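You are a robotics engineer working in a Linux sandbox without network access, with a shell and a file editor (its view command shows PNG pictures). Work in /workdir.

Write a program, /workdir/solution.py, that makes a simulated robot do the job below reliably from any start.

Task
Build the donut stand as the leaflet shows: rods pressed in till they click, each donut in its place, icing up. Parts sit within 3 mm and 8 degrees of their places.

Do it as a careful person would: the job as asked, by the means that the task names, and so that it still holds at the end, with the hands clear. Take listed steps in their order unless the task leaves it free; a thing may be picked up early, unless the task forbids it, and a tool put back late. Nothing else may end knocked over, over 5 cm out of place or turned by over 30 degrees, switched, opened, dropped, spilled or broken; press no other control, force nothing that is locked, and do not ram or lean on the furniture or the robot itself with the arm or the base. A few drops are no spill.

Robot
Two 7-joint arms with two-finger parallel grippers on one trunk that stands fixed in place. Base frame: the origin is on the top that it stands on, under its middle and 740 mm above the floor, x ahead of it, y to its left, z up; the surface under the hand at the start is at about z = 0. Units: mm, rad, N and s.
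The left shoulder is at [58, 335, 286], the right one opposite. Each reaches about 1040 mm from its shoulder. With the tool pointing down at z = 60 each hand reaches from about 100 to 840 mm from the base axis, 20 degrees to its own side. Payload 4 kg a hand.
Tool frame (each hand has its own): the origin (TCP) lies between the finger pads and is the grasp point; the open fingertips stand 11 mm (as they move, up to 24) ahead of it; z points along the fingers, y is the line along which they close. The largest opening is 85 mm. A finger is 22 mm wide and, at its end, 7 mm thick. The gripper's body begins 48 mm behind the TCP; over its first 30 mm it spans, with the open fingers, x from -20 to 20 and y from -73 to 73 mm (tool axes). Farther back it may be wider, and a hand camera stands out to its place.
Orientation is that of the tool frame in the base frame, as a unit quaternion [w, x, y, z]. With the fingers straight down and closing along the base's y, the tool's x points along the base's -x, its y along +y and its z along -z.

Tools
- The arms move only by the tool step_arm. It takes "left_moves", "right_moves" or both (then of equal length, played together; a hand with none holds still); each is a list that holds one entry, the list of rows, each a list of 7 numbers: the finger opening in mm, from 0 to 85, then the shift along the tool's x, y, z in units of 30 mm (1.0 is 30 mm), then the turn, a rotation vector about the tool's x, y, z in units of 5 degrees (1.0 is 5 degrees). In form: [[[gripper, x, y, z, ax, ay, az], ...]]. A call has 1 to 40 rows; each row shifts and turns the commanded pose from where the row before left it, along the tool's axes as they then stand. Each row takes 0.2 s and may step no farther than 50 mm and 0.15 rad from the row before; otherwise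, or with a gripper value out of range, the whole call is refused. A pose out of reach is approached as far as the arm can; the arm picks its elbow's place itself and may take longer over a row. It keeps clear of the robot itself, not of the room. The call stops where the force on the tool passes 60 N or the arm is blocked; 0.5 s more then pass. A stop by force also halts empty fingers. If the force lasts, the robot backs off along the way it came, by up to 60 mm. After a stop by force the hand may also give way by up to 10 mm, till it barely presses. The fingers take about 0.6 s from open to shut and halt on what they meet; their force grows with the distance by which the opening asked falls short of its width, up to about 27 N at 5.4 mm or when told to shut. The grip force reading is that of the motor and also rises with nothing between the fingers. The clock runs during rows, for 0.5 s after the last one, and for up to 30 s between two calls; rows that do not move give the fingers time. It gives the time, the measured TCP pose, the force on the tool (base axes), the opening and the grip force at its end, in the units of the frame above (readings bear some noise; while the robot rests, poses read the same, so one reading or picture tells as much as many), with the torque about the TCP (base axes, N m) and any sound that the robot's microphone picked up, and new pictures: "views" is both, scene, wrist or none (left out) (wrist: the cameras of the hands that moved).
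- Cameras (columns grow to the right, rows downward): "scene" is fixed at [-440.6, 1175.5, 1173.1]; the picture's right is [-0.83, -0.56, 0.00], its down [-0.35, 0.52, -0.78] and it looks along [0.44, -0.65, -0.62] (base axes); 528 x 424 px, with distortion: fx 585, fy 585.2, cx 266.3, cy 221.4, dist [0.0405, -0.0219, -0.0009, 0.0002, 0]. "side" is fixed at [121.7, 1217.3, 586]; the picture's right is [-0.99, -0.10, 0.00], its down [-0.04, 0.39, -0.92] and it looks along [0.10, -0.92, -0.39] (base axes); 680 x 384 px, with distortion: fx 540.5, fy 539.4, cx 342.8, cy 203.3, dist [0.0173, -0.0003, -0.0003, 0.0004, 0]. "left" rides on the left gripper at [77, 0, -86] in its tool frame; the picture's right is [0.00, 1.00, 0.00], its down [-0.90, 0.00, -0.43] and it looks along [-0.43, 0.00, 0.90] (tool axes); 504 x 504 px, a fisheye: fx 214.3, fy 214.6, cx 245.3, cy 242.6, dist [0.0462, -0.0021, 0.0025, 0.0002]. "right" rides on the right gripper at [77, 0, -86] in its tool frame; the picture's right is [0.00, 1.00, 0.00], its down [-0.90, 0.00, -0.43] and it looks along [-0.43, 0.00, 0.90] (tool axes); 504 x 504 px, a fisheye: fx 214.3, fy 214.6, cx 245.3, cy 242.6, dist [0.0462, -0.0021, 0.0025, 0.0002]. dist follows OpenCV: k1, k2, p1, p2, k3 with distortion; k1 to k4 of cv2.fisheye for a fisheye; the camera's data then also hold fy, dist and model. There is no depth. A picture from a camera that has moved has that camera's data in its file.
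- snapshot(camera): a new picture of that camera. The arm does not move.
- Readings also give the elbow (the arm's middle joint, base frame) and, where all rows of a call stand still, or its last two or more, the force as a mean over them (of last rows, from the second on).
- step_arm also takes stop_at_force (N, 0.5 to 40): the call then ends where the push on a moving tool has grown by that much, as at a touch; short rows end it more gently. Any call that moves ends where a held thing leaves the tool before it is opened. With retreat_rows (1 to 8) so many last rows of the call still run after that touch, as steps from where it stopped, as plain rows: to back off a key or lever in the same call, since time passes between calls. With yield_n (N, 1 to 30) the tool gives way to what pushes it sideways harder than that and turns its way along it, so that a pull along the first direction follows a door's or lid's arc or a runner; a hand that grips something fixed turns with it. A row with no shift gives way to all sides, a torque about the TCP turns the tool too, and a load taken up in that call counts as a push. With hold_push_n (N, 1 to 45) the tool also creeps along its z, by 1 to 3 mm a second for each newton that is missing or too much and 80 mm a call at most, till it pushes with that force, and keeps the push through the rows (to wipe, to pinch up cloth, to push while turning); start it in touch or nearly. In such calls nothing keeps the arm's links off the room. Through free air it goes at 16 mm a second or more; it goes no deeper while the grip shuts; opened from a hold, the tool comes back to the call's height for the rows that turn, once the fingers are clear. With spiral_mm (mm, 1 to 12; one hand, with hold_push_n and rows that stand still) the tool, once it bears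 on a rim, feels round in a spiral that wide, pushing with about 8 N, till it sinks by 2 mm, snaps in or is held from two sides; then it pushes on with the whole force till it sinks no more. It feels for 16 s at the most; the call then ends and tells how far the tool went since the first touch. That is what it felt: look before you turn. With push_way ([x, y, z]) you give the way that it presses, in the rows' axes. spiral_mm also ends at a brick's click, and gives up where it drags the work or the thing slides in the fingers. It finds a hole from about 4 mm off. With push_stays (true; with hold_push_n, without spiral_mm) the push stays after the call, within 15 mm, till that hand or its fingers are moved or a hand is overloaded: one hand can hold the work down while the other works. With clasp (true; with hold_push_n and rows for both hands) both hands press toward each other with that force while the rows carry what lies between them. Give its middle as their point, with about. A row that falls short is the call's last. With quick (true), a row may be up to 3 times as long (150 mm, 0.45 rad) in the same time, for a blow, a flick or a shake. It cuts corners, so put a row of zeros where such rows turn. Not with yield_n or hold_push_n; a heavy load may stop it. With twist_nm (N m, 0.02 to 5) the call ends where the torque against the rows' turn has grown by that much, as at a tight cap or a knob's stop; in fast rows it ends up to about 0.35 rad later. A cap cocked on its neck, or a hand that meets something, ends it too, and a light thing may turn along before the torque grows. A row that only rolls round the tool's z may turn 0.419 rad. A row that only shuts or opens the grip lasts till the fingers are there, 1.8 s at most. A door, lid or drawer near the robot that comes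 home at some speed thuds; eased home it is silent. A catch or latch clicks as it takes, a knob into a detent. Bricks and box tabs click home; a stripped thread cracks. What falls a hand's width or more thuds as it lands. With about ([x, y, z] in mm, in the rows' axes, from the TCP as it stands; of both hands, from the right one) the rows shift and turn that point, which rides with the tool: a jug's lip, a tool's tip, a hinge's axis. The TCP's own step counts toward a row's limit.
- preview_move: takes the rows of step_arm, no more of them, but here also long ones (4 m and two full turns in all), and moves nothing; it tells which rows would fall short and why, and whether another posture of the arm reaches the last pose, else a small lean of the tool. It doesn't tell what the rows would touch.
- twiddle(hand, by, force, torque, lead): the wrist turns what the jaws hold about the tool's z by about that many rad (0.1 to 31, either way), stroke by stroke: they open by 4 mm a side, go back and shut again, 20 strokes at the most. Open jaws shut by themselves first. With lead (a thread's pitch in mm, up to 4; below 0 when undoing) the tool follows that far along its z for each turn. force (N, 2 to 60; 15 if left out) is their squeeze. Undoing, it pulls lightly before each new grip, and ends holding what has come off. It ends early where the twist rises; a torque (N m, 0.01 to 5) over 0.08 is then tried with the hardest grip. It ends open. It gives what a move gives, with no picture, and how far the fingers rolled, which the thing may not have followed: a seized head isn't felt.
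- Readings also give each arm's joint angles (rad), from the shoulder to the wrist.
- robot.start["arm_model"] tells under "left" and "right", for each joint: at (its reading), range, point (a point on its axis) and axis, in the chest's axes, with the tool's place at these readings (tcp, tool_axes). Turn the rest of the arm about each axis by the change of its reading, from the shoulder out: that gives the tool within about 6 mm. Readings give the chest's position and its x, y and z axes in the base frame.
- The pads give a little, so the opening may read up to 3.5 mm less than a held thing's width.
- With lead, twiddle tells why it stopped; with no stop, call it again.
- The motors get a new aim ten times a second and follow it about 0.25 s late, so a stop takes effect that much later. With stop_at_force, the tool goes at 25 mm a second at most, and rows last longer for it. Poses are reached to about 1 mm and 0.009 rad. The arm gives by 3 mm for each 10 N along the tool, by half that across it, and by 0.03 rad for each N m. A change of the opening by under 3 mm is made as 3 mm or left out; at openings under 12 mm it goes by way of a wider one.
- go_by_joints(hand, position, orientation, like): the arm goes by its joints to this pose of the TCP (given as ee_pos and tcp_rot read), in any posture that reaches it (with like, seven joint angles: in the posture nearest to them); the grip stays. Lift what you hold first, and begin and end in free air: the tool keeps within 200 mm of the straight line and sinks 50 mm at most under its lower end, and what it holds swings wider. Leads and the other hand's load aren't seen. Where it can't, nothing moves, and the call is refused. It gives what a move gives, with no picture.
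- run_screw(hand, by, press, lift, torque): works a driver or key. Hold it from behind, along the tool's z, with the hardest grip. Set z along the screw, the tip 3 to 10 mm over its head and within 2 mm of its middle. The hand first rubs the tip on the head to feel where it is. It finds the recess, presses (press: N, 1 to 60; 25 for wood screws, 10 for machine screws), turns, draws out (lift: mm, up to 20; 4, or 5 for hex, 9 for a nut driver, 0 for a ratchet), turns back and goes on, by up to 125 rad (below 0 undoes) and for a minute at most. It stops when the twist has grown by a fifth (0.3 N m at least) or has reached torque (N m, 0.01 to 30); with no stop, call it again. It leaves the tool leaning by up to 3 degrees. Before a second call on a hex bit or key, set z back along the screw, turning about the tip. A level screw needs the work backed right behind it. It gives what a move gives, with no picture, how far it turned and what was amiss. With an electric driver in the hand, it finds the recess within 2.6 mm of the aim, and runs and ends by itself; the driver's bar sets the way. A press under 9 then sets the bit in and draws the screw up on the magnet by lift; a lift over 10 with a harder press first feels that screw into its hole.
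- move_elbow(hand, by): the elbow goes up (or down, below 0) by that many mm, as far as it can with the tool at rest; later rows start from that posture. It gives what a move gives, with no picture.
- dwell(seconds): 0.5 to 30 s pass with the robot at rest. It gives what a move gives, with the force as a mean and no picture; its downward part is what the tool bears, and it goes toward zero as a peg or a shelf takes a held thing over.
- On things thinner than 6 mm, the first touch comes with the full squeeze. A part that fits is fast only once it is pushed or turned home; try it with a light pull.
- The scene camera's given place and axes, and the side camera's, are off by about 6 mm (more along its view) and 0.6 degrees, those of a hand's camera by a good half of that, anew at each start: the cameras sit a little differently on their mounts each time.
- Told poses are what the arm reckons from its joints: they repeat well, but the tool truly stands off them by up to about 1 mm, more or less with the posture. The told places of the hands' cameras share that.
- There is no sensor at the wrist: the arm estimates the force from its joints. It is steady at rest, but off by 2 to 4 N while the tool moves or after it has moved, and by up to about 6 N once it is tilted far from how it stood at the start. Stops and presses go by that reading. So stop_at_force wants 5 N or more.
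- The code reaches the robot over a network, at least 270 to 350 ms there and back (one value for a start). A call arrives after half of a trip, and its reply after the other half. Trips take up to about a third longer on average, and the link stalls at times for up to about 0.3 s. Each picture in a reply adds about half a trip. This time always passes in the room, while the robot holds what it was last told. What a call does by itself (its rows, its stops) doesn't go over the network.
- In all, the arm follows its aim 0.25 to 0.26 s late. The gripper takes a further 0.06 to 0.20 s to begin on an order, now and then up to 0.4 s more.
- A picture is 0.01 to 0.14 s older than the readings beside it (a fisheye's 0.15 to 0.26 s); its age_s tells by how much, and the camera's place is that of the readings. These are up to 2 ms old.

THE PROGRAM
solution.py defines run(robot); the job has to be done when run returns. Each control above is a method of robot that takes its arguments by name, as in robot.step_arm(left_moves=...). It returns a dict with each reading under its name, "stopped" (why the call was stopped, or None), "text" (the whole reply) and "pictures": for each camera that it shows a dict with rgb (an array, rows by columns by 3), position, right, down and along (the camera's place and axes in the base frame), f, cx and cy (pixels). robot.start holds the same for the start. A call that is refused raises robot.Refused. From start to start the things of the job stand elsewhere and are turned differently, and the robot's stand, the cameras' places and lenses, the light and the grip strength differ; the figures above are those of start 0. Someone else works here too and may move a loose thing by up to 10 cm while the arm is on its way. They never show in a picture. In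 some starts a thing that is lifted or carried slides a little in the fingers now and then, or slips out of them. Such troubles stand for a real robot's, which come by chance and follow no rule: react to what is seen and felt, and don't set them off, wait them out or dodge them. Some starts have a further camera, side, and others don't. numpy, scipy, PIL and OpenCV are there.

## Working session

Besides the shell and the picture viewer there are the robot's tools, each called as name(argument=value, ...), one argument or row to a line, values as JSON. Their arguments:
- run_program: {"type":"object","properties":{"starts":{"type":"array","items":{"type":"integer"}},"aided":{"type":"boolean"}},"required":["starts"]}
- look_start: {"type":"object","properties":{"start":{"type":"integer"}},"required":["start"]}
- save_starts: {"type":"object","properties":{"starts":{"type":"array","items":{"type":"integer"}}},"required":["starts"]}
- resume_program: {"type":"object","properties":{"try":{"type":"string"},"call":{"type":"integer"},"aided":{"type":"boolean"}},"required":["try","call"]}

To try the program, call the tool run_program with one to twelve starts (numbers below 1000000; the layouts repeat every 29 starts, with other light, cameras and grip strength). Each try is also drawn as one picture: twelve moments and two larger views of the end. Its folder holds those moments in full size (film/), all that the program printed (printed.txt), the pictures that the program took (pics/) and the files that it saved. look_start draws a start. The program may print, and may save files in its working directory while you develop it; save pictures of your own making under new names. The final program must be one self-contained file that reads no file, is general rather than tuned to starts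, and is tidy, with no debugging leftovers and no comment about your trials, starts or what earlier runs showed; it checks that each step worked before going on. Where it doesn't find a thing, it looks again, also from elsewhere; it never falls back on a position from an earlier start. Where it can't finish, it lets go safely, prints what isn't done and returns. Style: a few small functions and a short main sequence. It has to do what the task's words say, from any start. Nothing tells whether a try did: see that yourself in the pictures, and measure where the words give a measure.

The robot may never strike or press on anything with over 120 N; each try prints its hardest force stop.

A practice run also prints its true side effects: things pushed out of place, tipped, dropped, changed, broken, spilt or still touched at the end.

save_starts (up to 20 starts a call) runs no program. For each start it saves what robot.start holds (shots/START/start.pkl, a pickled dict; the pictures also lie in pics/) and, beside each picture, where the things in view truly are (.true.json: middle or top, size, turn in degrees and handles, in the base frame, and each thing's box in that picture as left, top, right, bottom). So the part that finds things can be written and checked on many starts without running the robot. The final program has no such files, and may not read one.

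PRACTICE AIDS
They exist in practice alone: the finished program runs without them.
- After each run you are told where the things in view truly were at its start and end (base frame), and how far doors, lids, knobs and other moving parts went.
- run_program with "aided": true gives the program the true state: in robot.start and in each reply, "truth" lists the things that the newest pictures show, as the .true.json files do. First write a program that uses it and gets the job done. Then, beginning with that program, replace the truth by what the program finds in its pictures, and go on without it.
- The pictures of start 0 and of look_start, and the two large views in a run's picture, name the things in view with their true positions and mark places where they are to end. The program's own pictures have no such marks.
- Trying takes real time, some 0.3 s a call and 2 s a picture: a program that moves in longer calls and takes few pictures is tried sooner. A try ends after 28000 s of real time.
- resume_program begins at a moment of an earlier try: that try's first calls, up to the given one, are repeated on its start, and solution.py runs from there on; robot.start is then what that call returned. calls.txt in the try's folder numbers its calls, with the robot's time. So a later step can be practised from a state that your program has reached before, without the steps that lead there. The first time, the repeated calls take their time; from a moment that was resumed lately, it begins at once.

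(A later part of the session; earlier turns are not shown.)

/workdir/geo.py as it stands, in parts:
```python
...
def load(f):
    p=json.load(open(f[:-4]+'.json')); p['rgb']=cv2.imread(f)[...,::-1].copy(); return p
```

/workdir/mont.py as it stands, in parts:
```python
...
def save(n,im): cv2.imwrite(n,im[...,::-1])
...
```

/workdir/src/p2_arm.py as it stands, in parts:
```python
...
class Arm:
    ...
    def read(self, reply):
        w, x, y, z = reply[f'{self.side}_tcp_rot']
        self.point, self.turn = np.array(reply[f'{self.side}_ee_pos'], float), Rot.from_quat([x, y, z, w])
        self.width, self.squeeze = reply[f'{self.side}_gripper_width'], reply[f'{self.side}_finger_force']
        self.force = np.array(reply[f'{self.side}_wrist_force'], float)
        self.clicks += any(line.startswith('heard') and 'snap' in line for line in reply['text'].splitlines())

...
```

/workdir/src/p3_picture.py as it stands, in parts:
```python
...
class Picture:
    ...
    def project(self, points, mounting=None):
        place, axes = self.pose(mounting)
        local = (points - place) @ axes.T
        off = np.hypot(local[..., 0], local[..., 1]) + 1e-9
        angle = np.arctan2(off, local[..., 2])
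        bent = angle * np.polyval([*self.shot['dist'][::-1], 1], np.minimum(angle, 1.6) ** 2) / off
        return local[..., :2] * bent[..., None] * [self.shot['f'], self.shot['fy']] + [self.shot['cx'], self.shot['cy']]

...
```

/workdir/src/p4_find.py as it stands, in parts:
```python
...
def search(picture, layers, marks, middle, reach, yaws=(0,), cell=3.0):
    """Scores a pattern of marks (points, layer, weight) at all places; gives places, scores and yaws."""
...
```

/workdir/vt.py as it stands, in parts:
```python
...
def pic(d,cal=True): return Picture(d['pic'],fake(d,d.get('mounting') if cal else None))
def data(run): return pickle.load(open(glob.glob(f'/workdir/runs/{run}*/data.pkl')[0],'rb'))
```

```bash
cd /workdir && cat src/p6_plan.py src/p7_job.py; cat lg.sh vt.py tr.py; ls runs | tail -30
```

```text
# ---------------------------------------------------------------- choosing how to take and set a part

ROBOT_BLOCKS = [(0, 0, 0, 0, 0, 58, 80), (-20, 0, 0, 95, 34, 0, 110), (-100, 0, 0, 100, 0, 25, 2000),
                (60, 330, 0, 0, 0, 56, 400), (60, -330, 0, 0, 0, 56, 400)]
ALL_ROUND = tuple(range(0, 360, 20))


@dataclass
class Grasp:
    """A way to hold a part. The offset leads from its foot to the TCP, with x along the camera's heading."""
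    pitch: float
    offset: np.ndarray
    width: float
    slack: float
    headings: tuple = ALL_ROUND
    cost: float = 0.0

    @property
    def opening(self):
        return min(85, self.width + self.slack)


@dataclass
class Approach:
    """A vertical way down to a part or its place: from top by clear to low."""
    cost: float
    heading: float
    turn: Rot
    top: np.ndarray
    clear: np.ndarray
    low: np.ndarray

    def reached_by(self, arm):
        """Brings the hand to clear, if it can go on from there."""
        return arm.jump(self.top, self.turn, [self.clear, self.low]) and arm.move(self.clear)


def tip_offset(pitch, width, above, along=0.0):
    """The offset that brings the pads' lowest corners so far above the part's foot."""
    lean = np.radians(abs(pitch))
    return np.array([along - pitch / 7, 0, above + fingertip(width) * np.cos(lean) + 11 * np.sin(lean)])


def grasps(part):
    if part.kind == 'rod':
        return [Grasp(p, part.height * UP - attitude(0, p).apply([-0.6 * p, 0, -43]), 8, 16, cost=abs(p) / 20)
                for p in (0, -10, 10, -20, 20)]
    if part.kind == 'finial':
        flats = (11.25, 168.75, 191.25, 348.75)
        return [Grasp(p, tip_offset(p, 23, 4), 23, 14, flats, abs(p) / 50) for p in (0, -12, 12, -24, 24, -34)]
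    if part.kind == 'sign':
        faces = [Grasp(p, tip_offset(p, 6, 25, -np.sign(p) * end), 6, 10, (0, 180))
                 for p, end in ((14, 29), (20, 29), (20, 22), (26, 22)) for p in (p, -p)]
        return faces + [Grasp(p, tip_offset(p, 72, 26), 72, 13, (90, 270)) for p in (12, 20, 30, -38)]
    above = 2 if part.kind == 'disc' else 5
    return [Grasp(p, tip_offset(p, part.width, above), part.width, 13, cost=cost)
            for p, cost in ((-36, 0), (-28, 0.1), (0, 0.2), (-15, 0.3))]


def gap_at(point, turn, opening, blocks):
    """How far the hand stays from the blocks and from the leaflet that leans at the back of the bench."""
    points = point + turn.apply(hull(opening))
    leaflet = 0.85 * (435 + 0.6 * points[:, 2] - points[:, 0])
    return min(clearance(points, blocks), leaflet[points[:, 2] < 275].min(initial=100))


def approach(side, part, grasp, heading, blocks):
    """The approach to the part from a heading, or None where the arm or the hand has no room."""
    turn, low = attitude(part.yaw + heading, grasp.pitch), part.foot + spin(part.yaw + heading).apply(grasp.offset)
    tops = [(apart(block, low), block[6]) for block in blocks if block[6] < 300] + [(0, part.foot[2] + part.height)]
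    clear = low + UP * max(60, max(top for distance, top in tops if distance < 130) + 15 - part.foot[2])
    top = aloft(side, clear, turn, max(160, *(top for _, top in tops)) + 60 + grasp.offset[2])
    room = best_posture(side, [top, clear, low], turn)[1]
    other_arm = (85, -480 * SIGN[side], 0, 10, 150, 75, 2000)
    gap = gap_at(low, turn, grasp.opening, [*blocks, other_arm]) if room > -0.04 else 0
    return Approach(6 / (gap + 1) + 0.15 / (room + 0.1), heading, turn, top, clear, low) if gap > 1.5 else None


def let_go_early(goal, grasp, rod):
    """How far above its place a ring must be let go, so that the rod does not reach the hand."""
    points = grasp.offset + attitude(0, grasp.pitch).apply(hull(grasp.width))
    roof = points[np.hypot(points[:, 0], points[:, 1]) < 8, 2].min(initial=500)
    return max(0.0, rod.foot[2] + rod.height + 6 - roof - goal.foot[2])


def setting(side, goal, grasp, built, blocks, headings):
    """The approaches to a part's place."""
    rods = [part for part in built if part.kind == 'rod' and apart(part.foot, goal.foot) < 10]
    early = let_go_early(goal, grasp, rods[0]) if goal.kind in ('disc', 'donut') else 0
    raised = Part(goal.name, goal.foot + early * UP, goal.yaw)
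    ways = [way for heading in headings if (way := approach(side, raised, grasp, heading, blocks))]
    for way in ways:
        way.cost += early / 25
    return ways


def turning_cost(part, taken, set_down):
    """Finials must keep their front; the sign reads the same from both sides."""
    return 0 if taken == set_down else {'finial': np.inf, 'sign': 3}.get(part.kind, 0)


# ---------------------------------------------------------------- the bench


class Bench:
    """What is known of the bench: the base, the rack, the loose parts and those that are built in."""

    def __init__(self, robot):
        self.arms = {side: Arm(robot, side) for side in SIGN}
        self.base = self.rack = self.busy = self.load = None
        self.loose, self.built, self.fences, self.tray = [], [], [], []
        self.setbacks = collections.Counter()

    def use(self, side):
        """Gives the arm, with the other out of its way."""
        if self.busy != side:
            self.arms['left' if side == 'right' else 'right'].park()
        self.busy = side
        return self.arms[side]

    def blocks(self, without=None):
        parts = [part for part in self.loose + self.built if part is not without]
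        return ROBOT_BLOCKS + self.fences + [block for part in parts for block in part.blocks()]

    def look(self, arm, without=None):
        """A picture in which what the parts hide is marked."""
        return arm.look().behind(part for part in self.loose + self.built if part is not without)

    def floor(self, place):
        """The height of what a ring lies on."""
        for frame, edge in ((self.rack, RACK_EDGE), (self.base, BASE_EDGE)):
            local, corners = within(frame, place), edge[:, 0]
            if (local > corners.min(0))[:2].all() and (local < corners.max(0))[:2].all():
                return corners[0, 2]
        return TRAY_TOP if not self.tray or min(apart(place, spot) for spot in self.tray) < 62 else 0.0

    def goal(self, name, place):
        """The part as it is to sit."""
        kind = KIT[name][0]
        foot = at(self.base, [*BUSHES.get(place, SLOT), SEAT if kind in ('rod', 'sign') else BASE_TOP])
        pile = [part for part in self.built if apart(part.foot, foot) < 10]
        if kind == 'finial':
            foot[2] = pile[0].foot[2] + pile[0].height - CAP_DEPTH
        elif kind in ('disc', 'donut'):
            foot[2] += sum(part.height for part in pile[1:])
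        return Part(name, foot, self.base[2])

    def move_frame(self, which, frame, riders):
        """Takes a new frame for the base or the rack; what stands on it goes along."""
        old = getattr(self, which)
        for part in riders:
            part.foot = at(frame, within(old, part.foot))
            part.yaw += frame[2] - old[2]
        setattr(self, which, np.array(frame[:3]))


def calibration_views(bench, side):
    """Poses above the base from well spread headings, as pairs of a high and a low point."""
    middle, chosen = at(bench.base, [0, 0, BASE_TOP]), []
    for pitch, count in ((0, 3), (-30, 2)):
        views = []
        for yaw in range(0, 360, 15):
            turn = attitude(yaw, pitch)
            low = aloft(side, middle - turn.apply([50, 0, 110]), turn, 0)
            high = aloft(side, low, turn, 250)
            if (turn.inv().apply(middle - low)[0] > 20 and best_posture(side, [high, low], turn)[1] > 0.1
                    and min(gap_at(p, turn, 85, bench.blocks()) for p in (low, (low + high) / 2)) > 20):
                views.append((yaw, turn, high, low))
        chosen += max(itertools.combinations(views, min(count, len(views))), key=lambda group: min(
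            (abs((a[0] - b[0] + 180) % 360 - 180) for a, b in itertools.combinations(group, 2)), default=0))
    return chosen


def calibrate_arm(bench, side):
    arm, pictures, poses = bench.use(side), [], []
    for _, turn, high, low in calibration_views(bench, side):
        if not (arm.swing(high, turn, [low]) and arm.reaches([low])):
            continue
        for point in ([high, low] if not pictures else [low]):
            arm.move(point)
            picture = arm.look()
            frame = spot_base(picture, bench.base, 120)[1]
            pose, share = fit(picture, [(BRASS_EDGE, BLUE, 1)], [*frame, 0], [4, 4, 2, 4])
            if share > 0.6:
                pictures.append(picture)
                poses.append(pose)
        arm.move(high)
    if len(pictures) > 1:
        arm.mounting[:], bench.base = calibrate(pictures, poses)
    note('calibrated', side, len(pictures), arm.mounting, bench.base)


def look_over(bench):
    """Pictures of the whole bench from high above: each time round there are more, from other places."""
    pictures = []
    for x, shift in ((330, 0), (260, 150), (400, -150)):
        for side, y in (('right', -620), ('right', -200), ('left', 220)):
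            arm = bench.use(side)
            if arm.jump(np.array([x, y + shift, 330.0]), attitude(180)):
                pictures.append(arm.look().behind(bench.built))
        yield pictures


def clearest(spot, pictures):
    return max((spot(p, [270, p.pose()[0][1]], 260) for p in pictures), key=lambda found: found[0])


def find_rings(bench, pictures, name):
    """The discs or donuts of a kind that are not yet built in, each as seen from nearest above."""
    floor, rise = (RACK_TOP, 11) if name == 'disc' else (TRAY_TOP, 21)
    found = []
    for picture in pictures:
        camera = picture.pose()[0]
        for score, place in spot_rings(picture, name, np.array([270, camera[1], floor + rise]), 300):
            ground = bench.floor(place)
            place = camera + (place - camera) * (ground + rise - camera[2]) / (place[2] - camera[2])
            found += [(score - apart(place, camera) / 1500, place - rise * UP)] if score > 0.47 else []
    parts = []
    for _, foot in sorted(found, key=lambda f: -f[0]):
        if all(apart(foot, part.foot) > 40 for part in parts):
            parts.append(Part(name, foot))
    return parts[:3 - sum(part.name == name for part in bench.built)]


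def take_stock(bench, pictures):
    """Finds the loose parts anew; tells whether all are there."""
    done = [part.name for part in bench.built]
    bench.loose = [Part(name, at(bench.rack, place), bench.rack[2]) for name, (*_, place) in KIT.items()
                   if place and name not in done]
    for name in ('disc', 'chocolate', 'strawberry', 'vanilla'):
        bench.loose += find_rings(bench, pictures, name)
    note('stock', bench.rack, len(bench.loose) + len(bench.built))
    return len(bench.loose) + len(bench.built) == len(STEPS)


def survey(bench):
    """Finds everything from high above and calibrates both cameras on the base."""
    for arm in bench.arms.values():
        arm.rise()
    for pictures in look_over(bench):
        (base_score, bench.base), (rack_score, bench.rack) = (clearest(s, pictures) for s in (spot_base, spot_rack))
        note('survey', base_score, rack_score)
        if take_stock(bench, pictures) and base_score > 0.5 and rack_score > 0.75:
            break
    if base_score < 0.4 or rack_score < 0.6:
        raise Trouble('the base or the rack is not to be seen')
    left = max(part.foot[1] for part in bench.loose)
    right = at(bench.rack, RACK_EDGE[:, 0])[:, 1].min()
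    bench.fences = [(300, left + 295, 0, 500, 200, 0, 100), (300, right - 230, 0, 500, 200, 0, 70)]
    for side in SIGN:
        calibrate_arm(bench, side)
    bench.rack = clearest(spot_rack, pictures)[1]
    take_stock(bench, pictures)
    bench.tray = [part.foot for part in bench.loose if part.kind == 'donut']


#!/bin/bash
# short log of the last (or given) run
cd /workdir; L=$(ls -d runs/${1:-*}* | tail -1); echo $L
grep -v ' \. dwel\| \. step\|picture\| \. go_b\| \. preview every' $L/log.txt | cut -c1-${2:-200}; grep 'heard' $L/log.txt | grep -v snap | cut -c1-200; tail -n 3 $L/log.txt | cut -c1-300; cat $L/printed.txt
import glob,pickle,types,time
for _f in sorted(glob.glob('/workdir/src/p[1-5]_*.py')): exec(open(_f).read())
from mont import mont,save,st
def fake(d,mounting=None):
    return types.SimpleNamespace(mounting=np.zeros(6) if mounting is None else mounting,width=d['width'],point=d['point'],turn=Rot.from_quat(d['turn']),side=d['side'])
def sets(pat='runs/01[01]_start*/data.pkl'):
    for f in sorted(glob.glob(pat)):
        D=pickle.load(open(f,'rb')); T={}
        for d in D:
            for t in d['truth'] or []: T[(t['name'],tuple(t['centre']))]=t
        yield f.split('/')[1],D,list(T.values())
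def startsets():
    import lay
    for i in range(29):
        s=st(i); D=[]
        for side in SIGN:
            w,x,y,z=s[side+'_tcp_rot']; D.append(dict(tag='start',side=side,pic=s['pictures'][side],point=np.array(s[side+'_ee_pos']),turn=[x,y,z,w],width=85))
        yield i,D,lay.truth(i)

def pic(d,cal=True): return Picture(d['pic'],fake(d,d.get('mounting') if cal else None))
def data(run): return pickle.load(open(glob.glob(f'/workdir/runs/{run}*/data.pkl')[0],'rb'))
# changes of truth between pictures
import sys,pickle,glob,numpy as np
for f in sorted(glob.glob(f'/workdir/runs/{sys.argv[1]}*/data.pkl')):
    D=pickle.load(open(f,'rb')); print('==',f.split('/')[3]); known=[]
    for k,d in enumerate(D):
        for t in d['truth'] or []:
            c=np.array(t['centre']); n=t['name'].replace(' ring donut','').replace(' finial','')
            if any(m==n and np.linalg.norm(c-q)<2.1 for m,q in known): continue
            known.append((n,c))
            if k<12: continue
            rel=c-d['point']
            if np.linalg.norm(rel)<45: continue
            if any(np.hypot(*(c-b[1])[:2])<4 for b in d['built']) and t['tilt']<3: continue
            print(k,'#',d['n'],d['step'],n,c.tolist(),'tilt',t['tilt'],'yaw',t['yaw'],'tcp',d['point'].round())
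012_start0
013_start0
014_start0
015_start0
016_start0
017_start0
018_start0
019_start0
020_start1
020_start2
020_start3
020_start4
020_start5
020_start6
020_start7
020_start8
021_start2
022_start7
023_start10
023_start11
023_start12
023_start13
023_start14
023_start15
023_start16
023_start17
023_start18
023_start9
024_start10
025_start10
```

```bash
cd /workdir && cat > fy.py <<'E'
import sys,pickle,glob,numpy as np
from scipy.spatial.transform import Rotation as Rot
def hd(q):
    x,y,_=Rot.from_quat(q).apply([0,1,0]); return np.degrees(np.arctan2(-x,y))
def w(a,m=360): return (a+m/2)%m-m/2
for f in sorted(glob.glob(f'/workdir/runs/{sys.argv[1]}*/data.pkl')):
    D=pickle.load(open(f,'rb')); print('==',f.split('/')[3])
    for k,d in enumerate(D):
        if not d['step'] or d['step'][0] not in('rose','horseshoe','trophy'): continue
        T=d['truth'] or []
        t=[t for t in T if d['step'][0] in t['name']]
        b=[t for t in T if 'base' in t['name']]
        if not t: continue
        t=t[0]; R=Rot.from_quat(d['turn']); z=R.apply([0,0,1])
        print(k,d['step'][0],d['side'],'w%.0f'%d['width'],'hd %.1f'%hd(d['turn']),'pitch %.0f'%np.degrees(np.arccos(-z[2])),'yaw',t['yaw'],'tilt',t['tilt'],'hd-yaw %.1f'%w(hd(d['turn'])-t['yaw']),'yaw-rack %.1f'%w(t['yaw']-d['rack'][2]),'yaw-base %.1f'%w(t['yaw']-d['base'][2]),t['centre'])
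E
python3 fy.py 023_start9; python3 fy.py 023_start14; python3 fy.py 023_start16; python3 fy.py 020_start[1-4]
```

```text
== 023_start9
75 rose right w37 hd 103.7 pitch 12 yaw -87.0 tilt 0 hd-yaw -169.3 yaw-rack 0.6 yaw-base 71.9 [290.0, -392.0, 51.0]
76 rose right w22 hd 32.3 pitch 12 yaw -159.0 tilt 0 hd-yaw -168.7 yaw-rack -71.4 yaw-base -0.1 [185.0, -83.0, 174.0]
77 rose right w37 hd 32.2 pitch 12 yaw -168.0 tilt 0 hd-yaw -159.8 yaw-rack -80.4 yaw-base -9.0 [184.0, -84.0, 126.0]
78 horseshoe right w37 hd -98.8 pitch 12 yaw -87.0 tilt 0 hd-yaw -11.8 yaw-rack 0.6 yaw-base 72.0 [284.0, -252.0, 52.0]
79 horseshoe right w23 hd -170.2 pitch 12 yaw -158.0 tilt 1 hd-yaw -12.2 yaw-rack -70.4 yaw-base 1.0 [361.0, -15.0, 200.0]
80 horseshoe right w37 hd -170.2 pitch 12 yaw -152.0 tilt 0 hd-yaw -18.2 yaw-rack -64.4 yaw-base 6.8 [362.0, -14.0, 153.0]
81 trophy left w37 hd 81.3 pitch 0 yaw -87.0 tilt 0 hd-yaw 168.3 yaw-rack 0.6 yaw-base 71.8 [287.0, -322.0, 51.0]
82 trophy left w22 hd 9.9 pitch 0 yaw -159.0 tilt 0 hd-yaw 168.9 yaw-rack -71.4 yaw-base -0.2 [273.0, -47.0, 227.0]
83 trophy left w37 hd 9.9 pitch 0 yaw -158.0 tilt 0 hd-yaw 167.9 yaw-rack -70.4 yaw-base 0.8 [273.0, -49.0, 178.0]
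== 023_start14
79 rose left w37 hd 73.1 pitch 24 yaw -95.0 tilt 0 hd-yaw 168.1 yaw-rack 0.5 yaw-base -177.5 [235.0, -339.0, 51.0]
80 rose left w22 hd -108.8 pitch 24 yaw 82.0 tilt 0 hd-yaw 169.2 yaw-rack 177.2 yaw-base -0.5 [235.0, 130.0, 173.0]
81 rose left w36 hd -108.8 pitch 24 yaw 86.0 tilt 0 hd-yaw 165.2 yaw-rack -178.8 yaw-base 3.5 [235.0, 131.0, 126.0]
82 horseshoe left w36 hd 73.4 pitch 0 yaw -95.0 tilt 0 hd-yaw 168.4 yaw-rack 0.2 yaw-base -177.5 [247.0, -200.0, 52.0]
83 horseshoe left w22 hd -108.9 pitch 0 yaw 83.0 tilt 0 hd-yaw 168.1 yaw-rack 178.5 yaw-base 0.5 [211.0, -55.0, 202.0]
84 horseshoe left w37 hd -109.0 pitch 0 yaw 92.0 tilt 0 hd-yaw 159.0 yaw-rack -172.5 yaw-base 9.5 [210.0, -58.0, 153.0]
85 trophy left w37 hd -106.6 pitch 0 yaw -95.0 tilt 0 hd-yaw -11.6 yaw-rack 0.5 yaw-base -177.5 [241.0, -269.0, 51.0]
86 trophy left w22 hd 71.4 pitch 0 yaw 83.0 tilt 0 hd-yaw -11.6 yaw-rack 178.4 yaw-base 0.5 [223.0, 39.0, 227.0]
87 trophy left w38 hd 71.3 pitch 0 yaw 87.0 tilt 0 hd-yaw -15.7 yaw-rack -177.6 yaw-base 4.5 [223.0, 37.0, 178.0]
== 023_start16
75 rose left w37 hd 115.2 pitch 12 yaw -76.0 tilt 0 hd-yaw -168.8 yaw-rack 0.3 yaw-base 119.2 [264.0, -358.0, 51.0]
76 rose left w22 hd -3.9 pitch 12 yaw 165.0 tilt 0 hd-yaw -168.9 yaw-rack -118.8 yaw-base 0.2 [149.0, 39.0, 174.0]
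77 rose left w37 hd -4.0 pitch 12 yaw 158.0 tilt 0 hd-yaw -162.0 yaw-rack -125.8 yaw-base -6.8 [150.0, 39.0, 126.0]
78 horseshoe left w37 hd 115.1 pitch nan yaw -76.0 tilt 0 hd-yaw -168.9 yaw-rack 0.2 yaw-base 119.2 [230.0, -222.0, 52.0]
79 horseshoe left w23 hd -3.7 pitch 0 yaw 164.0 tilt 0 hd-yaw -167.7 yaw-rack -119.7 yaw-base -0.8 [334.0, -12.0, 201.0]
80 horseshoe left w37 hd -4.2 pitch 0 yaw 163.0 tilt 0 hd-yaw -167.2 yaw-rack -120.7 yaw-base -1.7 [334.0, -11.0, 153.0]
81 trophy left w36 hd 114.9 pitch nan yaw -76.0 tilt 0 hd-yaw -169.1 yaw-rack 0.3 yaw-base 119.3 [247.0, -290.0, 51.0]
82 trophy left w22 hd -3.9 pitch 0 yaw 164.0 tilt 0 hd-yaw -167.9 yaw-rack -119.9 yaw-base -0.7 [242.0, 14.0, 227.0]
83 trophy left w37 hd -3.9 pitch 0 yaw 164.0 tilt 0 hd-yaw -167.9 yaw-rack -119.9 yaw-base -0.8 [242.0, 14.0, 178.0]
== 020_start1
65 rose right w37 hd 96.1 pitch 12 yaw -84.0 tilt 0 hd-yaw -179.9 yaw-rack 0.0 yaw-base -102.4 [275.0, -533.0, 51.0]
66 rose right w23 hd -161.6 pitch 12 yaw 18.0 tilt 0 hd-yaw -179.6 yaw-rack 101.9 yaw-base -0.4 [348.0, -119.0, 174.0]
67 rose right w37 hd -161.6 pitch 12 yaw 19.0 tilt 0 hd-yaw 179.4 yaw-rack 102.9 yaw-base 0.8 [351.0, -119.0, 126.0]
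68 horseshoe left w37 hd 96.3 pitch 12 yaw -84.0 tilt 0 hd-yaw -179.7 yaw-rack -0.1 yaw-base -102.2 [260.0, -393.0, 52.0]
69 horseshoe left w22 hd -162.0 pitch 12 yaw 7.0 tilt 1 hd-yaw -169.0 yaw-rack 90.5 yaw-base -11.2 [171.0, -178.0, 202.0]
70 horseshoe left w38 hd -161.4 pitch 12 yaw 7.0 tilt 0 hd-yaw -168.4 yaw-rack 90.5 yaw-base -11.5 [170.0, -177.0, 153.0]
71 trophy left w38 hd 96.4 pitch 24 yaw -84.0 tilt 0 hd-yaw -179.6 yaw-rack -0.5 yaw-base -102.5 [268.0, -463.0, 51.0]
72 trophy left w23 hd -161.6 pitch 24 yaw 18.0 tilt 0 hd-yaw -179.6 yaw-rack 101.3 yaw-base -0.5 [260.0, -147.0, 226.0]
73 trophy left w37 hd -161.5 pitch 24 yaw 18.0 tilt 0 hd-yaw -179.5 yaw-rack 101.3 yaw-base -0.5 [261.0, -148.0, 178.0]
== 020_start2
64 rose left w37 hd 108.1 pitch 0 yaw -73.0 tilt 0 hd-yaw -178.9 yaw-rack 179.0 yaw-base -43.6 [242.0, -350.0, 51.0]
65 rose left w0 hd 107.6 pitch 0 yaw -73.0 tilt 0 hd-yaw -179.4 yaw-rack 179.6 yaw-base -43.6 [242.0, -350.0, 51.0]
66 rose right w61 hd 179.9 pitch 0 yaw -73.0 tilt 0 hd-yaw -107.1 yaw-rack 179.6 yaw-base -43.6 [242.0, -350.0, 51.0]
67 rose right w61 hd 179.8 pitch 0 yaw -73.0 tilt 0 hd-yaw -107.2 yaw-rack 179.6 yaw-base -43.6 [242.0, -350.0, 51.0]
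68 rose left w13 hd 179.9 pitch 0 yaw -73.0 tilt 0 hd-yaw -107.1 yaw-rack 179.6 yaw-base -43.6 [242.0, -350.0, 51.0]
69 rose left w37 hd 108.0 pitch 0 yaw -73.0 tilt 0 hd-yaw -179.0 yaw-rack 179.0 yaw-base -43.6 [242.0, -350.0, 51.0]
70 rose left w0 hd 107.5 pitch 0 yaw -73.0 tilt 0 hd-yaw -179.5 yaw-rack 179.6 yaw-base -43.6 [242.0, -350.0, 51.0]
71 rose right w61 hd -180.0 pitch 0 yaw -73.0 tilt 0 hd-yaw -107.0 yaw-rack 179.6 yaw-base -43.6 [242.0, -350.0, 51.0]
72 rose right w61 hd 179.8 pitch 0 yaw -73.0 tilt 0 hd-yaw -107.2 yaw-rack 179.6 yaw-base -43.6 [242.0, -350.0, 51.0]
73 rose left w13 hd -179.8 pitch 0 yaw -73.0 tilt 0 hd-yaw -106.8 yaw-rack 179.6 yaw-base -43.6 [242.0, -350.0, 51.0]
74 rose left w37 hd 107.9 pitch 12 yaw -73.0 tilt 0 hd-yaw -179.1 yaw-rack -1.0 yaw-base -43.6 [242.0, -350.0, 51.0]
75 rose left w23 hd 150.5 pitch 12 yaw -30.0 tilt 0 hd-yaw -179.5 yaw-rack 42.6 yaw-base -0.6 [316.0, 11.0, 174.0]
76 rose left w37 hd 150.4 pitch 12 yaw -30.0 tilt 0 hd-yaw -179.6 yaw-rack 42.6 yaw-base -0.6 [318.0, 11.0, 126.0]
77 horseshoe left w37 hd 107.2 pitch 0 yaw -73.0 tilt 0 hd-yaw -179.8 yaw-rack -0.4 yaw-base -43.6 [199.0, -217.0, 52.0]
78 horseshoe left w23 hd 150.6 pitch 0 yaw -29.0 tilt 0 hd-yaw 179.6 yaw-rack 43.8 yaw-base 0.4 [152.0, 105.0, 202.0]
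79 horseshoe left w37 hd 150.6 pitch 0 yaw -29.0 tilt 0 hd-yaw 179.6 yaw-rack 43.8 yaw-base 0.5 [152.0, 105.0, 153.0]
80 trophy left w37 hd 107.4 pitch 0 yaw -73.0 tilt 0 hd-yaw -179.6 yaw-rack -0.2 yaw-base -43.5 [220.0, -283.0, 51.0]
81 trophy left w23 hd 150.5 pitch nan yaw -30.0 tilt 0 hd-yaw -179.5 yaw-rack 42.7 yaw-base -0.5 [235.0, 59.0, 226.0]
82 trophy left w37 hd 150.3 pitch 0 yaw -30.0 tilt 0 hd-yaw -179.7 yaw-rack 42.7 yaw-base -0.5 [235.0, 58.0, 178.0]
== 020_start3
== 020_start4
65 rose right w37 hd -108.1 pitch 24 yaw -119.0 tilt 0 hd-yaw 10.9 yaw-rack -11.0 yaw-base -138.4 [186.0, -872.0, 51.0]
66 rose right w37 hd -108.1 pitch 24 yaw -119.0 tilt 0 hd-yaw 10.9 yaw-rack -11.0 yaw-base -138.4 [186.0, -872.0, 51.0]
67 rose right w50 hd -179.9 pitch 0 yaw -119.0 tilt 0 hd-yaw -60.9 yaw-rack -11.0 yaw-base -138.4 [186.0, -872.0, 51.0]
68 rose right w50 hd -179.9 pitch 0 yaw -119.0 tilt 0 hd-yaw -60.9 yaw-rack -11.0 yaw-base -138.4 [186.0, -872.0, 51.0]
69 rose left w68 hd 179.9 pitch 0 yaw -119.0 tilt 0 hd-yaw -61.1 yaw-rack -11.0 yaw-base -138.4 [186.0, -872.0, 51.0]
70 rose right w37 hd -120.3 pitch 0 yaw -119.0 tilt 0 hd-yaw -1.3 yaw-rack 1.0 yaw-base -138.4 [186.0, -872.0, 51.0]
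71 rose right w23 hd 19.2 pitch 0 yaw 19.0 tilt 0 hd-yaw 0.2 yaw-rack 137.6 yaw-base -0.4 [318.0, -492.0, 174.0]
72 rose right w37 hd 19.2 pitch 0 yaw 19.0 tilt 0 hd-yaw 0.2 yaw-rack 137.6 yaw-base -0.1 [318.0, -491.0, 126.0]
73 horseshoe right w37 hd -118.6 pitch 0 yaw -119.0 tilt 0 hd-yaw 0.4 yaw-rack -0.4 yaw-base -138.1 [253.0, -749.0, 52.0]
74 horseshoe right w23 hd 19.0 pitch 0 yaw 19.0 tilt 0 hd-yaw 0.0 yaw-rack 137.6 yaw-base -0.1 [138.0, -553.0, 201.0]
75 horseshoe right w37 hd 19.0 pitch 0 yaw 19.0 tilt 0 hd-yaw 0.0 yaw-rack 137.6 yaw-base -0.1 [138.0, -554.0, 153.0]
76 trophy right w37 hd -118.9 pitch 0 yaw -119.0 tilt 0 hd-yaw 0.1 yaw-rack -0.4 yaw-base -138.1 [219.0, -810.0, 51.0]
77 trophy right w23 hd 19.1 pitch 0 yaw 19.0 tilt 0 hd-yaw 0.1 yaw-rack 137.5 yaw-base -0.1 [228.0, -522.0, 226.0]
78 trophy right w37 hd 19.1 pitch nan yaw 19.0 tilt 0 hd-yaw 0.1 yaw-rack 137.5 yaw-base -0.2 [227.0, -523.0, 178.0]/workdir/fy.py:15: RuntimeWarning: invalid value encountered in arccos
  print(k,d['step'][0],d['side'],'w%.0f'%d['width'],'hd %.1f'%hd(d['turn']),'pitch %.0f'%np.degrees(np.arccos(-z[2])),'yaw',t['yaw'],'tilt',t['tilt'],'hd-yaw %.1f'%w(hd(d['turn'])-t['yaw']),'yaw-rack %.1f'%w(t['yaw']-d['rack'][2]),'yaw-base %.1f'%w(t['yaw']-d['base'][2]),t['centre'])
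/workdir/fy.py:15: RuntimeWarning: invalid value encountered in arccos
  print(k,d['step'][0],d['side'],'w%.0f'%d['width'],'hd %.1f'%hd(d['turn']),'pitch %.0f'%np.degrees(np.arccos(-z[2])),'yaw',t['yaw'],'tilt',t['tilt'],'hd-yaw %.1f'%w(hd(d['turn'])-t['yaw']),'yaw-rack %.1f'%w(t['yaw']-d['rack'][2]),'yaw-base %.1f'%w(t['yaw']-d['base'][2]),t['centre'])
```

```bash
cd /workdir && for r in 023_start9 023_start14; do awk '/STEP 15/{f=1} /STEP 18/{f=0} f' runs/$r/log.txt | grep -v 'preview' | awk '/ set /{g=1} /STEP/{g=0;print} g' | cut -c1-210 | sed -E 's/ (-?[0-9]\.[0-9] ){7}e[0-9]+//'; done
```

```text
#525 t1028 STEP 15 rose right
#540 t1056 set right 191.25 1.00
#541 t1069  . go_b r 183.3 -84.1 249.5 F 1.4 -1.6 -0.3 w 22.30 21.40 
#543 t1071  . step r 183.5 -84.3 204.6 F 1.3 -1.3 0.9 w 22.30 21.80 
#544 t1072  . step r 182.6 -84.1 171.6 F 1.3 -1.0 0.4 w 22.30 22.00 
#545 t1072 picture 76
#545 t1072 base [0.40 0.61 -0.09 -0.23] 0.98
#546 t1074  . step r 182.9 -83.7 171.9 F 1.4 -0.9 0.3 w 22.30 21.90 
#547 t1075  . step r 183.6 -84.5 157.7 F 1.3 -0.6 0.1 w 22.30 21.10 
#548 t1077  . step r 184.5 -83.0 133.8 F 0.7 -0.1 -1.1 w 22.70 21.30 stopped in row 7 (right hand): the force on the tool changed by as much as was asked
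#548 t1077 tried [0.00 0.00 0.00] [0.96 -0.12 -2.70] 16.00 [0.70 -0.10 -1.10]
#549 t1078  . step r 183.7 -82.9 139.3 F 1.2 -0.4 -0.6 w 22.70 22.10 
#550 t1080  . step r 183.8 -83.2 139.1 F 1.1 -0.5 -0.5 w 22.70 21.80 
#551 t1081  . step r 184.1 -83.7 128.2 F 1.8 -0.9 0.3 w 22.70 21.40 stopped in row 4 (right hand): the force on the tool changed by as much as was asked
#551 t1081 tried [0.00 0.00 0.00] [0.24 -0.50 -8.30] 16.00 [1.80 -0.90 0.30]
#552 t1083  . step r 184.1 -83.7 128.2 F 1.8 -1.1 0.5 w 37.40 0.00 
#553 t1084  . step r 183.9 -83.9 144.1 F 1.0 -1.3 -0.2 w 37.40 0.10 
#554 t1086  . step r 183.7 -83.3 204.8 F 0.6 0.0 0.2 w 37.40 0.20 
#555 t1086 picture 77
#556 t1088  . step r 183.1 -84.5 249.8 F 0.9 -0.9 0.2 w 37.40 0.00 
#556 t1088 STEP 16 horseshoe left
#571 t1113 set left 348.75 0.69
#572 t1113 REFUSED go_by_joints it found no way there; nothing moved
#574 t1119  . step r 364.3 -14.4 276.0 F -0.7 -1.2 -0.8 w 22.70 21.80 
#576 t1120  . step r 363.4 -13.7 230.6 F -0.2 -0.2 -0.3 w 22.70 21.60 
#577 t1122  . step r 364.5 -14.5 197.8 F 0.6 0.1 0.5 w 22.70 22.00 
#578 t1122 picture 79
#578 t1122 base [-1.11 0.37 0.21 0.32] 0.98
#579 t1123  . step r 364.0 -14.4 198.0 F 0.7 0.1 0.6 w 22.70 21.80 
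#580 t1124  . step r 362.1 -13.4 185.5 F 0.0 -0.5 0.9 w 22.70 21.80 
#581 t1127  . step r 363.9 -13.7 154.8 F 0.0 0.4 0.4 w 22.70 22.20 stopped in row 8 (right hand): the force on the tool changed by as much as was asked
#581 t1127 tried [0.00 0.00 0.00] [-1.38 0.54 -8.60] 16.00 [0.00 0.40 0.40]
#582 t1128  . step r 362.3 -13.9 154.8 F 0.2 0.2 0.1 w 37.40 0.10 
#583 t1130  . step r 362.5 -14.2 169.7 F -0.2 -1.2 -0.9 w 37.40 0.10 
#584 t1131  . step r 362.0 -13.7 231.0 F 0.5 -1.0 -0.3 w 37.40 0.10 
#585 t1131 picture 80
#586 t1133  . step r 363.4 -14.5 275.3 F 0.7 -0.8 -0.1 w 37.40 0.10 
#586 t1133 STEP 17 trophy middle
#602 t1169 set middle 168.75 0.69
#603 t1174  . go_b l 272.5 -47.9 300.0 F 1.2 -0.2 -2.1 w 22.30 21.90 
#605 t1176  . step l 272.9 -47.8 253.7 F 0.3 0.7 -2.1 w 22.30 22.60 
#606 t1177  . step l 273.1 -48.1 223.9 F -1.3 -1.2 -1.9 w 22.30 22.10 
#607 t1177 picture 82
#607 t1177 base [1.25 -2.37 -0.07 0.09] 0.99
#608 t1178  . step l 272.8 -47.8 224.1 F -1.3 -1.2 -2.2 w 22.30 21.70 
#609 t1180  . step l 274.4 -50.9 210.3 F -0.9 -0.8 1.1 w 22.30 21.90 
#610 t1182  . step l 273.8 -50.2 185.8 F -0.8 2.3 -0.2 w 22.30 22.10 stopped in row 7 (left hand): the force on the tool changed by as much as was asked
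#610 t1182 tried [0.00 0.00 0.00] [-0.45 0.38 -2.50] 16.00 [-0.80 2.30 -0.20]
#611 t1183  . step l 273.8 -50.4 191.4 F -1.0 -0.4 -1.8 w 22.30 21.70 
#612 t1184  . step l 274.7 -50.9 189.8 F -0.8 -1.8 -1.2 w 22.30 21.70 
#613 t1186  . step l 273.6 -50.1 186.0 F -0.1 1.6 -2.2 w 22.30 21.60 stopped in row 3 (left hand): the force on the tool changed by as much as was asked
#613 t1186 tried [0.00 0.00 0.00] [-0.63 0.51 -2.30] 16.00 [-0.10 1.60 -2.20]
#614 t1187  . step l 274.5 -50.9 190.7 F -1.2 0.8 -1.6 w 22.30 22.00 
#615 t1188  . step l 273.2 -50.2 190.5 F 1.3 0.0 -1.2 w 22.30 21.50 
#616 t1190  . step l 273.3 -50.3 179.3 F 1.6 1.4 -1.0 w 22.30 22.40 stopped in row 4 (left hand): the force on the tool changed by as much as was asked
#616 t1190 tried [-1.30 0.00 0.00] [-0.96 0.37 -9.00] 16.00 [1.60 1.40 -1.00]
#617 t1191  . step l 273.2 -50.6 179.2 F 1.3 0.4 -1.1 w 36.70 0.10 
#618 t1193  . step l 272.9 -50.2 195.1 F -1.2 0.9 -3.5 w 36.70 0.00 
#619 t1194  . step l 272.6 -50.5 255.2 F -1.1 -1.2 -2.2 w 36.70 0.10 
#620 t1194 picture 83
#621 t1196  . step l 272.3 -47.7 300.1 F -0.9 0.1 -5.3 w 36.70 0.00 
#558 t1060 STEP 15 rose right
#574 t1096 set right 168.75 0.72
#575 t1106  . go_b l 233.9 126.8 249.9 F 0.2 1.5 0.0 w 22.50 22.40 
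#577 t1108  . step l 234.0 126.7 204.5 F -0.1 3.8 -0.5 w 22.50 22.20 
#578 t1109  . step l 233.9 126.0 173.2 F -0.5 2.0 1.5 w 22.50 21.90 
#579 t1109 picture 80
#579 t1109 base [-0.15 2.36 -0.01 0.31] 1.00
#580 t1111  . step l 233.9 126.0 173.1 F -0.5 2.0 1.2 w 22.50 22.00 
#581 t1112  . step l 234.4 127.5 159.1 F 0.7 0.1 1.0 w 22.90 21.60 
#582 t1114  . step l 233.6 127.6 125.0 F -1.1 1.6 1.7 w 22.90 21.50 stopped in row 8 (left hand): the force on the tool changed by as much as was asked
#582 t1114 tried [0.00 0.00 0.00] [0.75 0.08 -12.60] 16.00 [-1.10 1.60 1.70]
#583 t1116  . step l 233.8 128.9 125.9 F -1.7 2.1 0.8 w 36.30 0.00 
#584 t1118  . step l 233.1 128.6 140.7 F 0.5 1.8 -0.7 w 36.30 0.00 
#585 t1119  . step l 233.1 128.7 205.3 F 0.2 1.4 -1.0 w 36.30 0.00 
#586 t1119 picture 81
#587 t1121  . step l 234.1 127.2 250.5 F -0.3 1.2 -0.7 w 36.30 0.10 
#587 t1121 STEP 16 horseshoe left
#602 t1149 set left 168.75 0.71
#603 t1159  . go_b l 210.4 -56.9 273.3 F -1.0 0.9 0.1 w 22.50 22.30 
#605 t1161  . step l 210.0 -56.0 228.2 F -0.9 2.7 0.4 w 22.50 21.90 
#606 t1162  . step l 210.2 -56.0 197.0 F -1.3 0.7 -0.3 w 22.50 21.80 
#607 t1162 picture 83
#607 t1162 base [-0.04 -0.26 -0.00 -0.09] 0.98
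#608 t1164  . step l 210.3 -56.1 197.3 F -1.3 0.7 -0.4 w 22.50 21.80 
#609 t1165  . step l 210.3 -56.7 183.8 F -0.2 -0.7 1.6 w 22.50 22.00 
#610 t1167  . step l 210.3 -56.6 153.6 F -2.1 -2.1 0.9 w 22.90 22.10 stopped in row 8 (left hand): the force on the tool changed by as much as was asked
#610 t1167 tried [0.00 0.00 0.00] [0.40 0.29 -8.30] 16.00 [-2.10 -2.10 0.90]
#611 t1169  . step l 210.3 -55.6 154.2 F -2.2 0.6 1.1 w 37.20 0.10 
#612 t1170  . step l 210.3 -56.2 168.8 F -2.2 2.1 0.7 w 37.20 0.00 
#613 t1171  . step l 210.0 -55.2 229.4 F -2.6 2.1 0.8 w 37.20 0.20 
#614 t1171 picture 84
#615 t1173  . step l 209.8 -56.4 274.1 F -1.2 0.3 -1.2 w 37.20 0.10 
#615 t1173 STEP 17 trophy middle
#630 t1196 set middle 348.75 0.69
#631 t1207  . go_b l 223.1 37.5 299.6 F -1.4 1.2 1.0 w 22.50 22.30 
#633 t1208  . step l 222.3 37.7 253.9 F -0.5 2.7 1.4 w 22.50 21.90 
#634 t1210  . step l 222.5 38.4 222.0 F 0.5 1.9 2.2 w 22.50 21.40 
#635 t1210 picture 86
#635 t1210 base [0.84 -0.64 -0.00 0.61] 0.93
#636 t1211  . step l 222.9 37.9 222.5 F 0.2 1.7 2.2 w 22.50 21.70 
#637 t1212  . step l 223.5 37.8 208.1 F -1.2 2.1 1.5 w 22.50 21.80 
#638 t1215  . step l 222.7 35.8 173.5 F -2.5 1.3 2.2 w 22.90 21.60 stopped in row 8 (left hand): the force on the tool changed by as much as was asked
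#638 t1215 tried [0.00 0.00 0.00] [-1.69 0.24 -13.30] 16.00 [-2.50 1.30 2.20]
#639 t1217  . step l 222.9 36.9 173.8 F -2.0 1.7 1.2 w 37.60 0.10 
#640 t1218  . step l 222.5 36.7 188.8 F -1.1 1.4 0.2 w 37.60 0.00 
#641 t1220  . step l 222.4 36.6 255.0 F 0.2 1.4 -1.9 w 37.60 0.00 
#642 t1220 picture 87
#643 t1221  . step l 222.8 37.6 300.0 F -2.1 2.8 -0.5 w 37.60 0.10 
```

```bash
cd /workdir && cat > fy2.py <<'E'
import sys,pickle,glob,numpy as np,re
from scipy.spatial.transform import Rotation as Rot
def hd(q):
    x,y,_=Rot.from_quat(q).apply([0,1,0]); return np.degrees(np.arctan2(-x,y))
def w(a,m=360): return (a+m/2)%m-m/2
for f in sorted(glob.glob(f'/workdir/runs/{sys.argv[1]}*/data.pkl')):
    D=pickle.load(open(f,'rb')); L=open(f.replace('data.pkl','log.txt')).read().split('\n')
    for k,d in enumerate(D):
        if not d['step'] or d['step'][0] not in('rose','horseshoe','trophy') or not 20<d['width']<25 or k+1>=len(D): continue
        g=lambda d:[t for t in d['truth'] or [] if D[k]['step'][0] in t['name']]
        e=D[k+1]
        if not g(d) or not g(e): continue
        t,u=g(d)[0],g(e)[0]; z=Rot.from_quat(d['turn']).apply([0,0,1])
        seg=[l for l in L if l.startswith('#') and d['n']<=int(l.split()[0][1:])<=e['n']]
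        dep=[re.findall(r'\[(.*?)\]',l)[1].split()[2] for l in seg if 'tried' in l]
        ws=[re.search(r' w (\S+)',l).group(1)[:4] for l in seg if ' w 2' in l]
        print(f.split('/')[3],d['step'][0][:4],d['side'][0],'p%.0f'%np.degrees(np.arccos(min(1,-z[2]))),'rel %.1f -> %.1f'%(w(hd(d['turn'])-t['yaw'],180),w(hd(e['turn'])-u['yaw'],180)),'err %.1f'%w(u['yaw']-e['base'][2]),'z',u['centre'][2],'depths',*dep,'w',ws[0],ws[-1])
E
python3 fy2.py 020; python3 fy2.py 023
```

```text
020_start1 rose r p12 rel 0.4 -> -0.6 err 0.8 z 126.0 depths w 22.9 22.9
020_start1 hors l p12 rel 11.0 -> 11.6 err -11.5 z 153.0 depths w 22.5 22.5
020_start1 trop l p24 rel 0.4 -> 0.5 err -0.5 z 178.0 depths w 22.9 22.9
020_start2 rose l p12 rel 0.5 -> 0.4 err -0.6 z 126.0 depths w 22.8 22.8
020_start2 hors l p0 rel -0.4 -> -0.4 err 0.5 z 153.0 depths w 22.8 22.8
020_start2 trop l p0 rel 0.5 -> 0.3 err -0.5 z 178.0 depths w 22.8 22.8
020_start4 rose r p0 rel 0.2 -> 0.2 err -0.1 z 126.0 depths w 22.8 22.8
020_start4 hors r p0 rel 0.0 -> 0.0 err -0.1 z 153.0 depths w 22.8 22.8
020_start4 trop r p0 rel 0.1 -> 0.1 err -0.2 z 178.0 depths w 22.8 22.8
020_start5 rose r p24 rel 0.3 -> 0.3 err -0.4 z 126.0 depths w 22.8 22.8
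020_start5 hors r p0 rel 0.4 -> 0.4 err -0.4 z 153.0 depths w 22.8 22.8
020_start5 trop r p0 rel -0.6 -> -0.6 err 0.6 z 178.0 depths w 22.8 22.8
023_start10 rose l p12 rel -13.2 -> -13.1 err 1.7 z 126.0 depths -12.99 w 22.8 22.8
023_start10 hors l p0 rel -13.1 -> -13.2 err 1.8 z 153.0 depths -13.20 w 22.4 22.8
023_start10 trop l p0 rel 12.3 -> 13.3 err -2.2 z 178.0 depths -13.00 w 22.8 22.4
023_start14 rose l p24 rel -10.8 -> -14.8 err 3.5 z 126.0 depths -12.60 w 22.5 22.9
023_start14 hors l p0 rel -11.9 -> -21.0 err 9.5 z 153.0 depths -8.30 w 22.5 22.9
023_start14 trop l p0 rel -11.6 -> -15.7 err 4.5 z 178.0 depths -13.30 w 22.5 22.9
023_start16 rose l p12 rel 11.1 -> 18.0 err -6.8 z 126.0 depths -2.20 -3.20 -3.50 -15.10 w 22.3 22.9
023_start16 hors l p0 rel 12.3 -> 12.8 err -1.7 z 153.0 depths -13.30 w 22.9 22.9
023_start16 trop l p0 rel 12.1 -> 12.1 err -0.8 z 178.0 depths -13.50 w 22.3 22.3
023_start18 rose l p12 rel -11.2 -> -19.1 err 8.0 z 126.0 depths -1.10 -3.10 -3.01 -8.00 w 22.5 22.8
023_start18 hors l p0 rel -11.3 -> -12.3 err 0.9 z 153.0 depths -13.20 w 22.5 22.5
023_start18 trop l p0 rel -11.1 -> -11.2 err -0.1 z 178.0 depths -13.20 w 22.5 22.5
023_start9 rose r p12 rel 11.3 -> 20.2 err -9.0 z 126.0 depths -2.70 -8.30 w 22.3 22.7
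023_start9 hors r p12 rel -12.2 -> -18.2 err 6.8 z 153.0 depths -8.60 w 22.7 22.7
023_start9 trop l p0 rel -11.1 -> -12.1 err 0.8 z 178.0 depths -2.50 -2.30 -9.00 w 22.3 22.3
```

```bash
cd /workdir && cat mont.py; cat > t7.py <<'E'
from vt import *
ims=[]
for run,ks in (('023_start9',(75,76,77,78,79,80)),('023_start14',(82,83,84,85,86,87))):
    D=data(run)
    for k in ks:
        d=D[k]; p=pic(d); t=[t for t in d['truth'] if d['step'][0] in t['name']][0]
        u,v=p.project(np.array(t['centre'])).astype(int); u=np.clip(u,70,433); v=np.clip(v,90,413)
        im=d['pic']['rgb'][v-90:v+90,u-70:u+70]
        ims.append(cv2.resize(im,None,fx=2,fy=2,interpolation=cv2.INTER_CUBIC))
from PIL import Image
Image.fromarray(np.vstack([np.hstack(ims[:6]),np.hstack(ims[6:])])).save('v/a.png')
E
python3 t7.py
```

```text
import pickle, numpy as np, cv2, sys
def mont(ims, cols):
    h=max(i.shape[0] for i in ims); w=max(i.shape[1] for i in ims)
    rows=(len(ims)+cols-1)//cols
    o=np.zeros((rows*h,cols*w,3),np.uint8)
    for k,i in enumerate(ims):
        r,c=divmod(k,cols); o[r*h:r*h+i.shape[0],c*w:c*w+i.shape[1]]=i
    return o
def save(n,im): cv2.imwrite(n,im[...,::-1])
def st(i): return pickle.load(open(f'/workdir/shots/{i}/start.pkl','rb'))
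```

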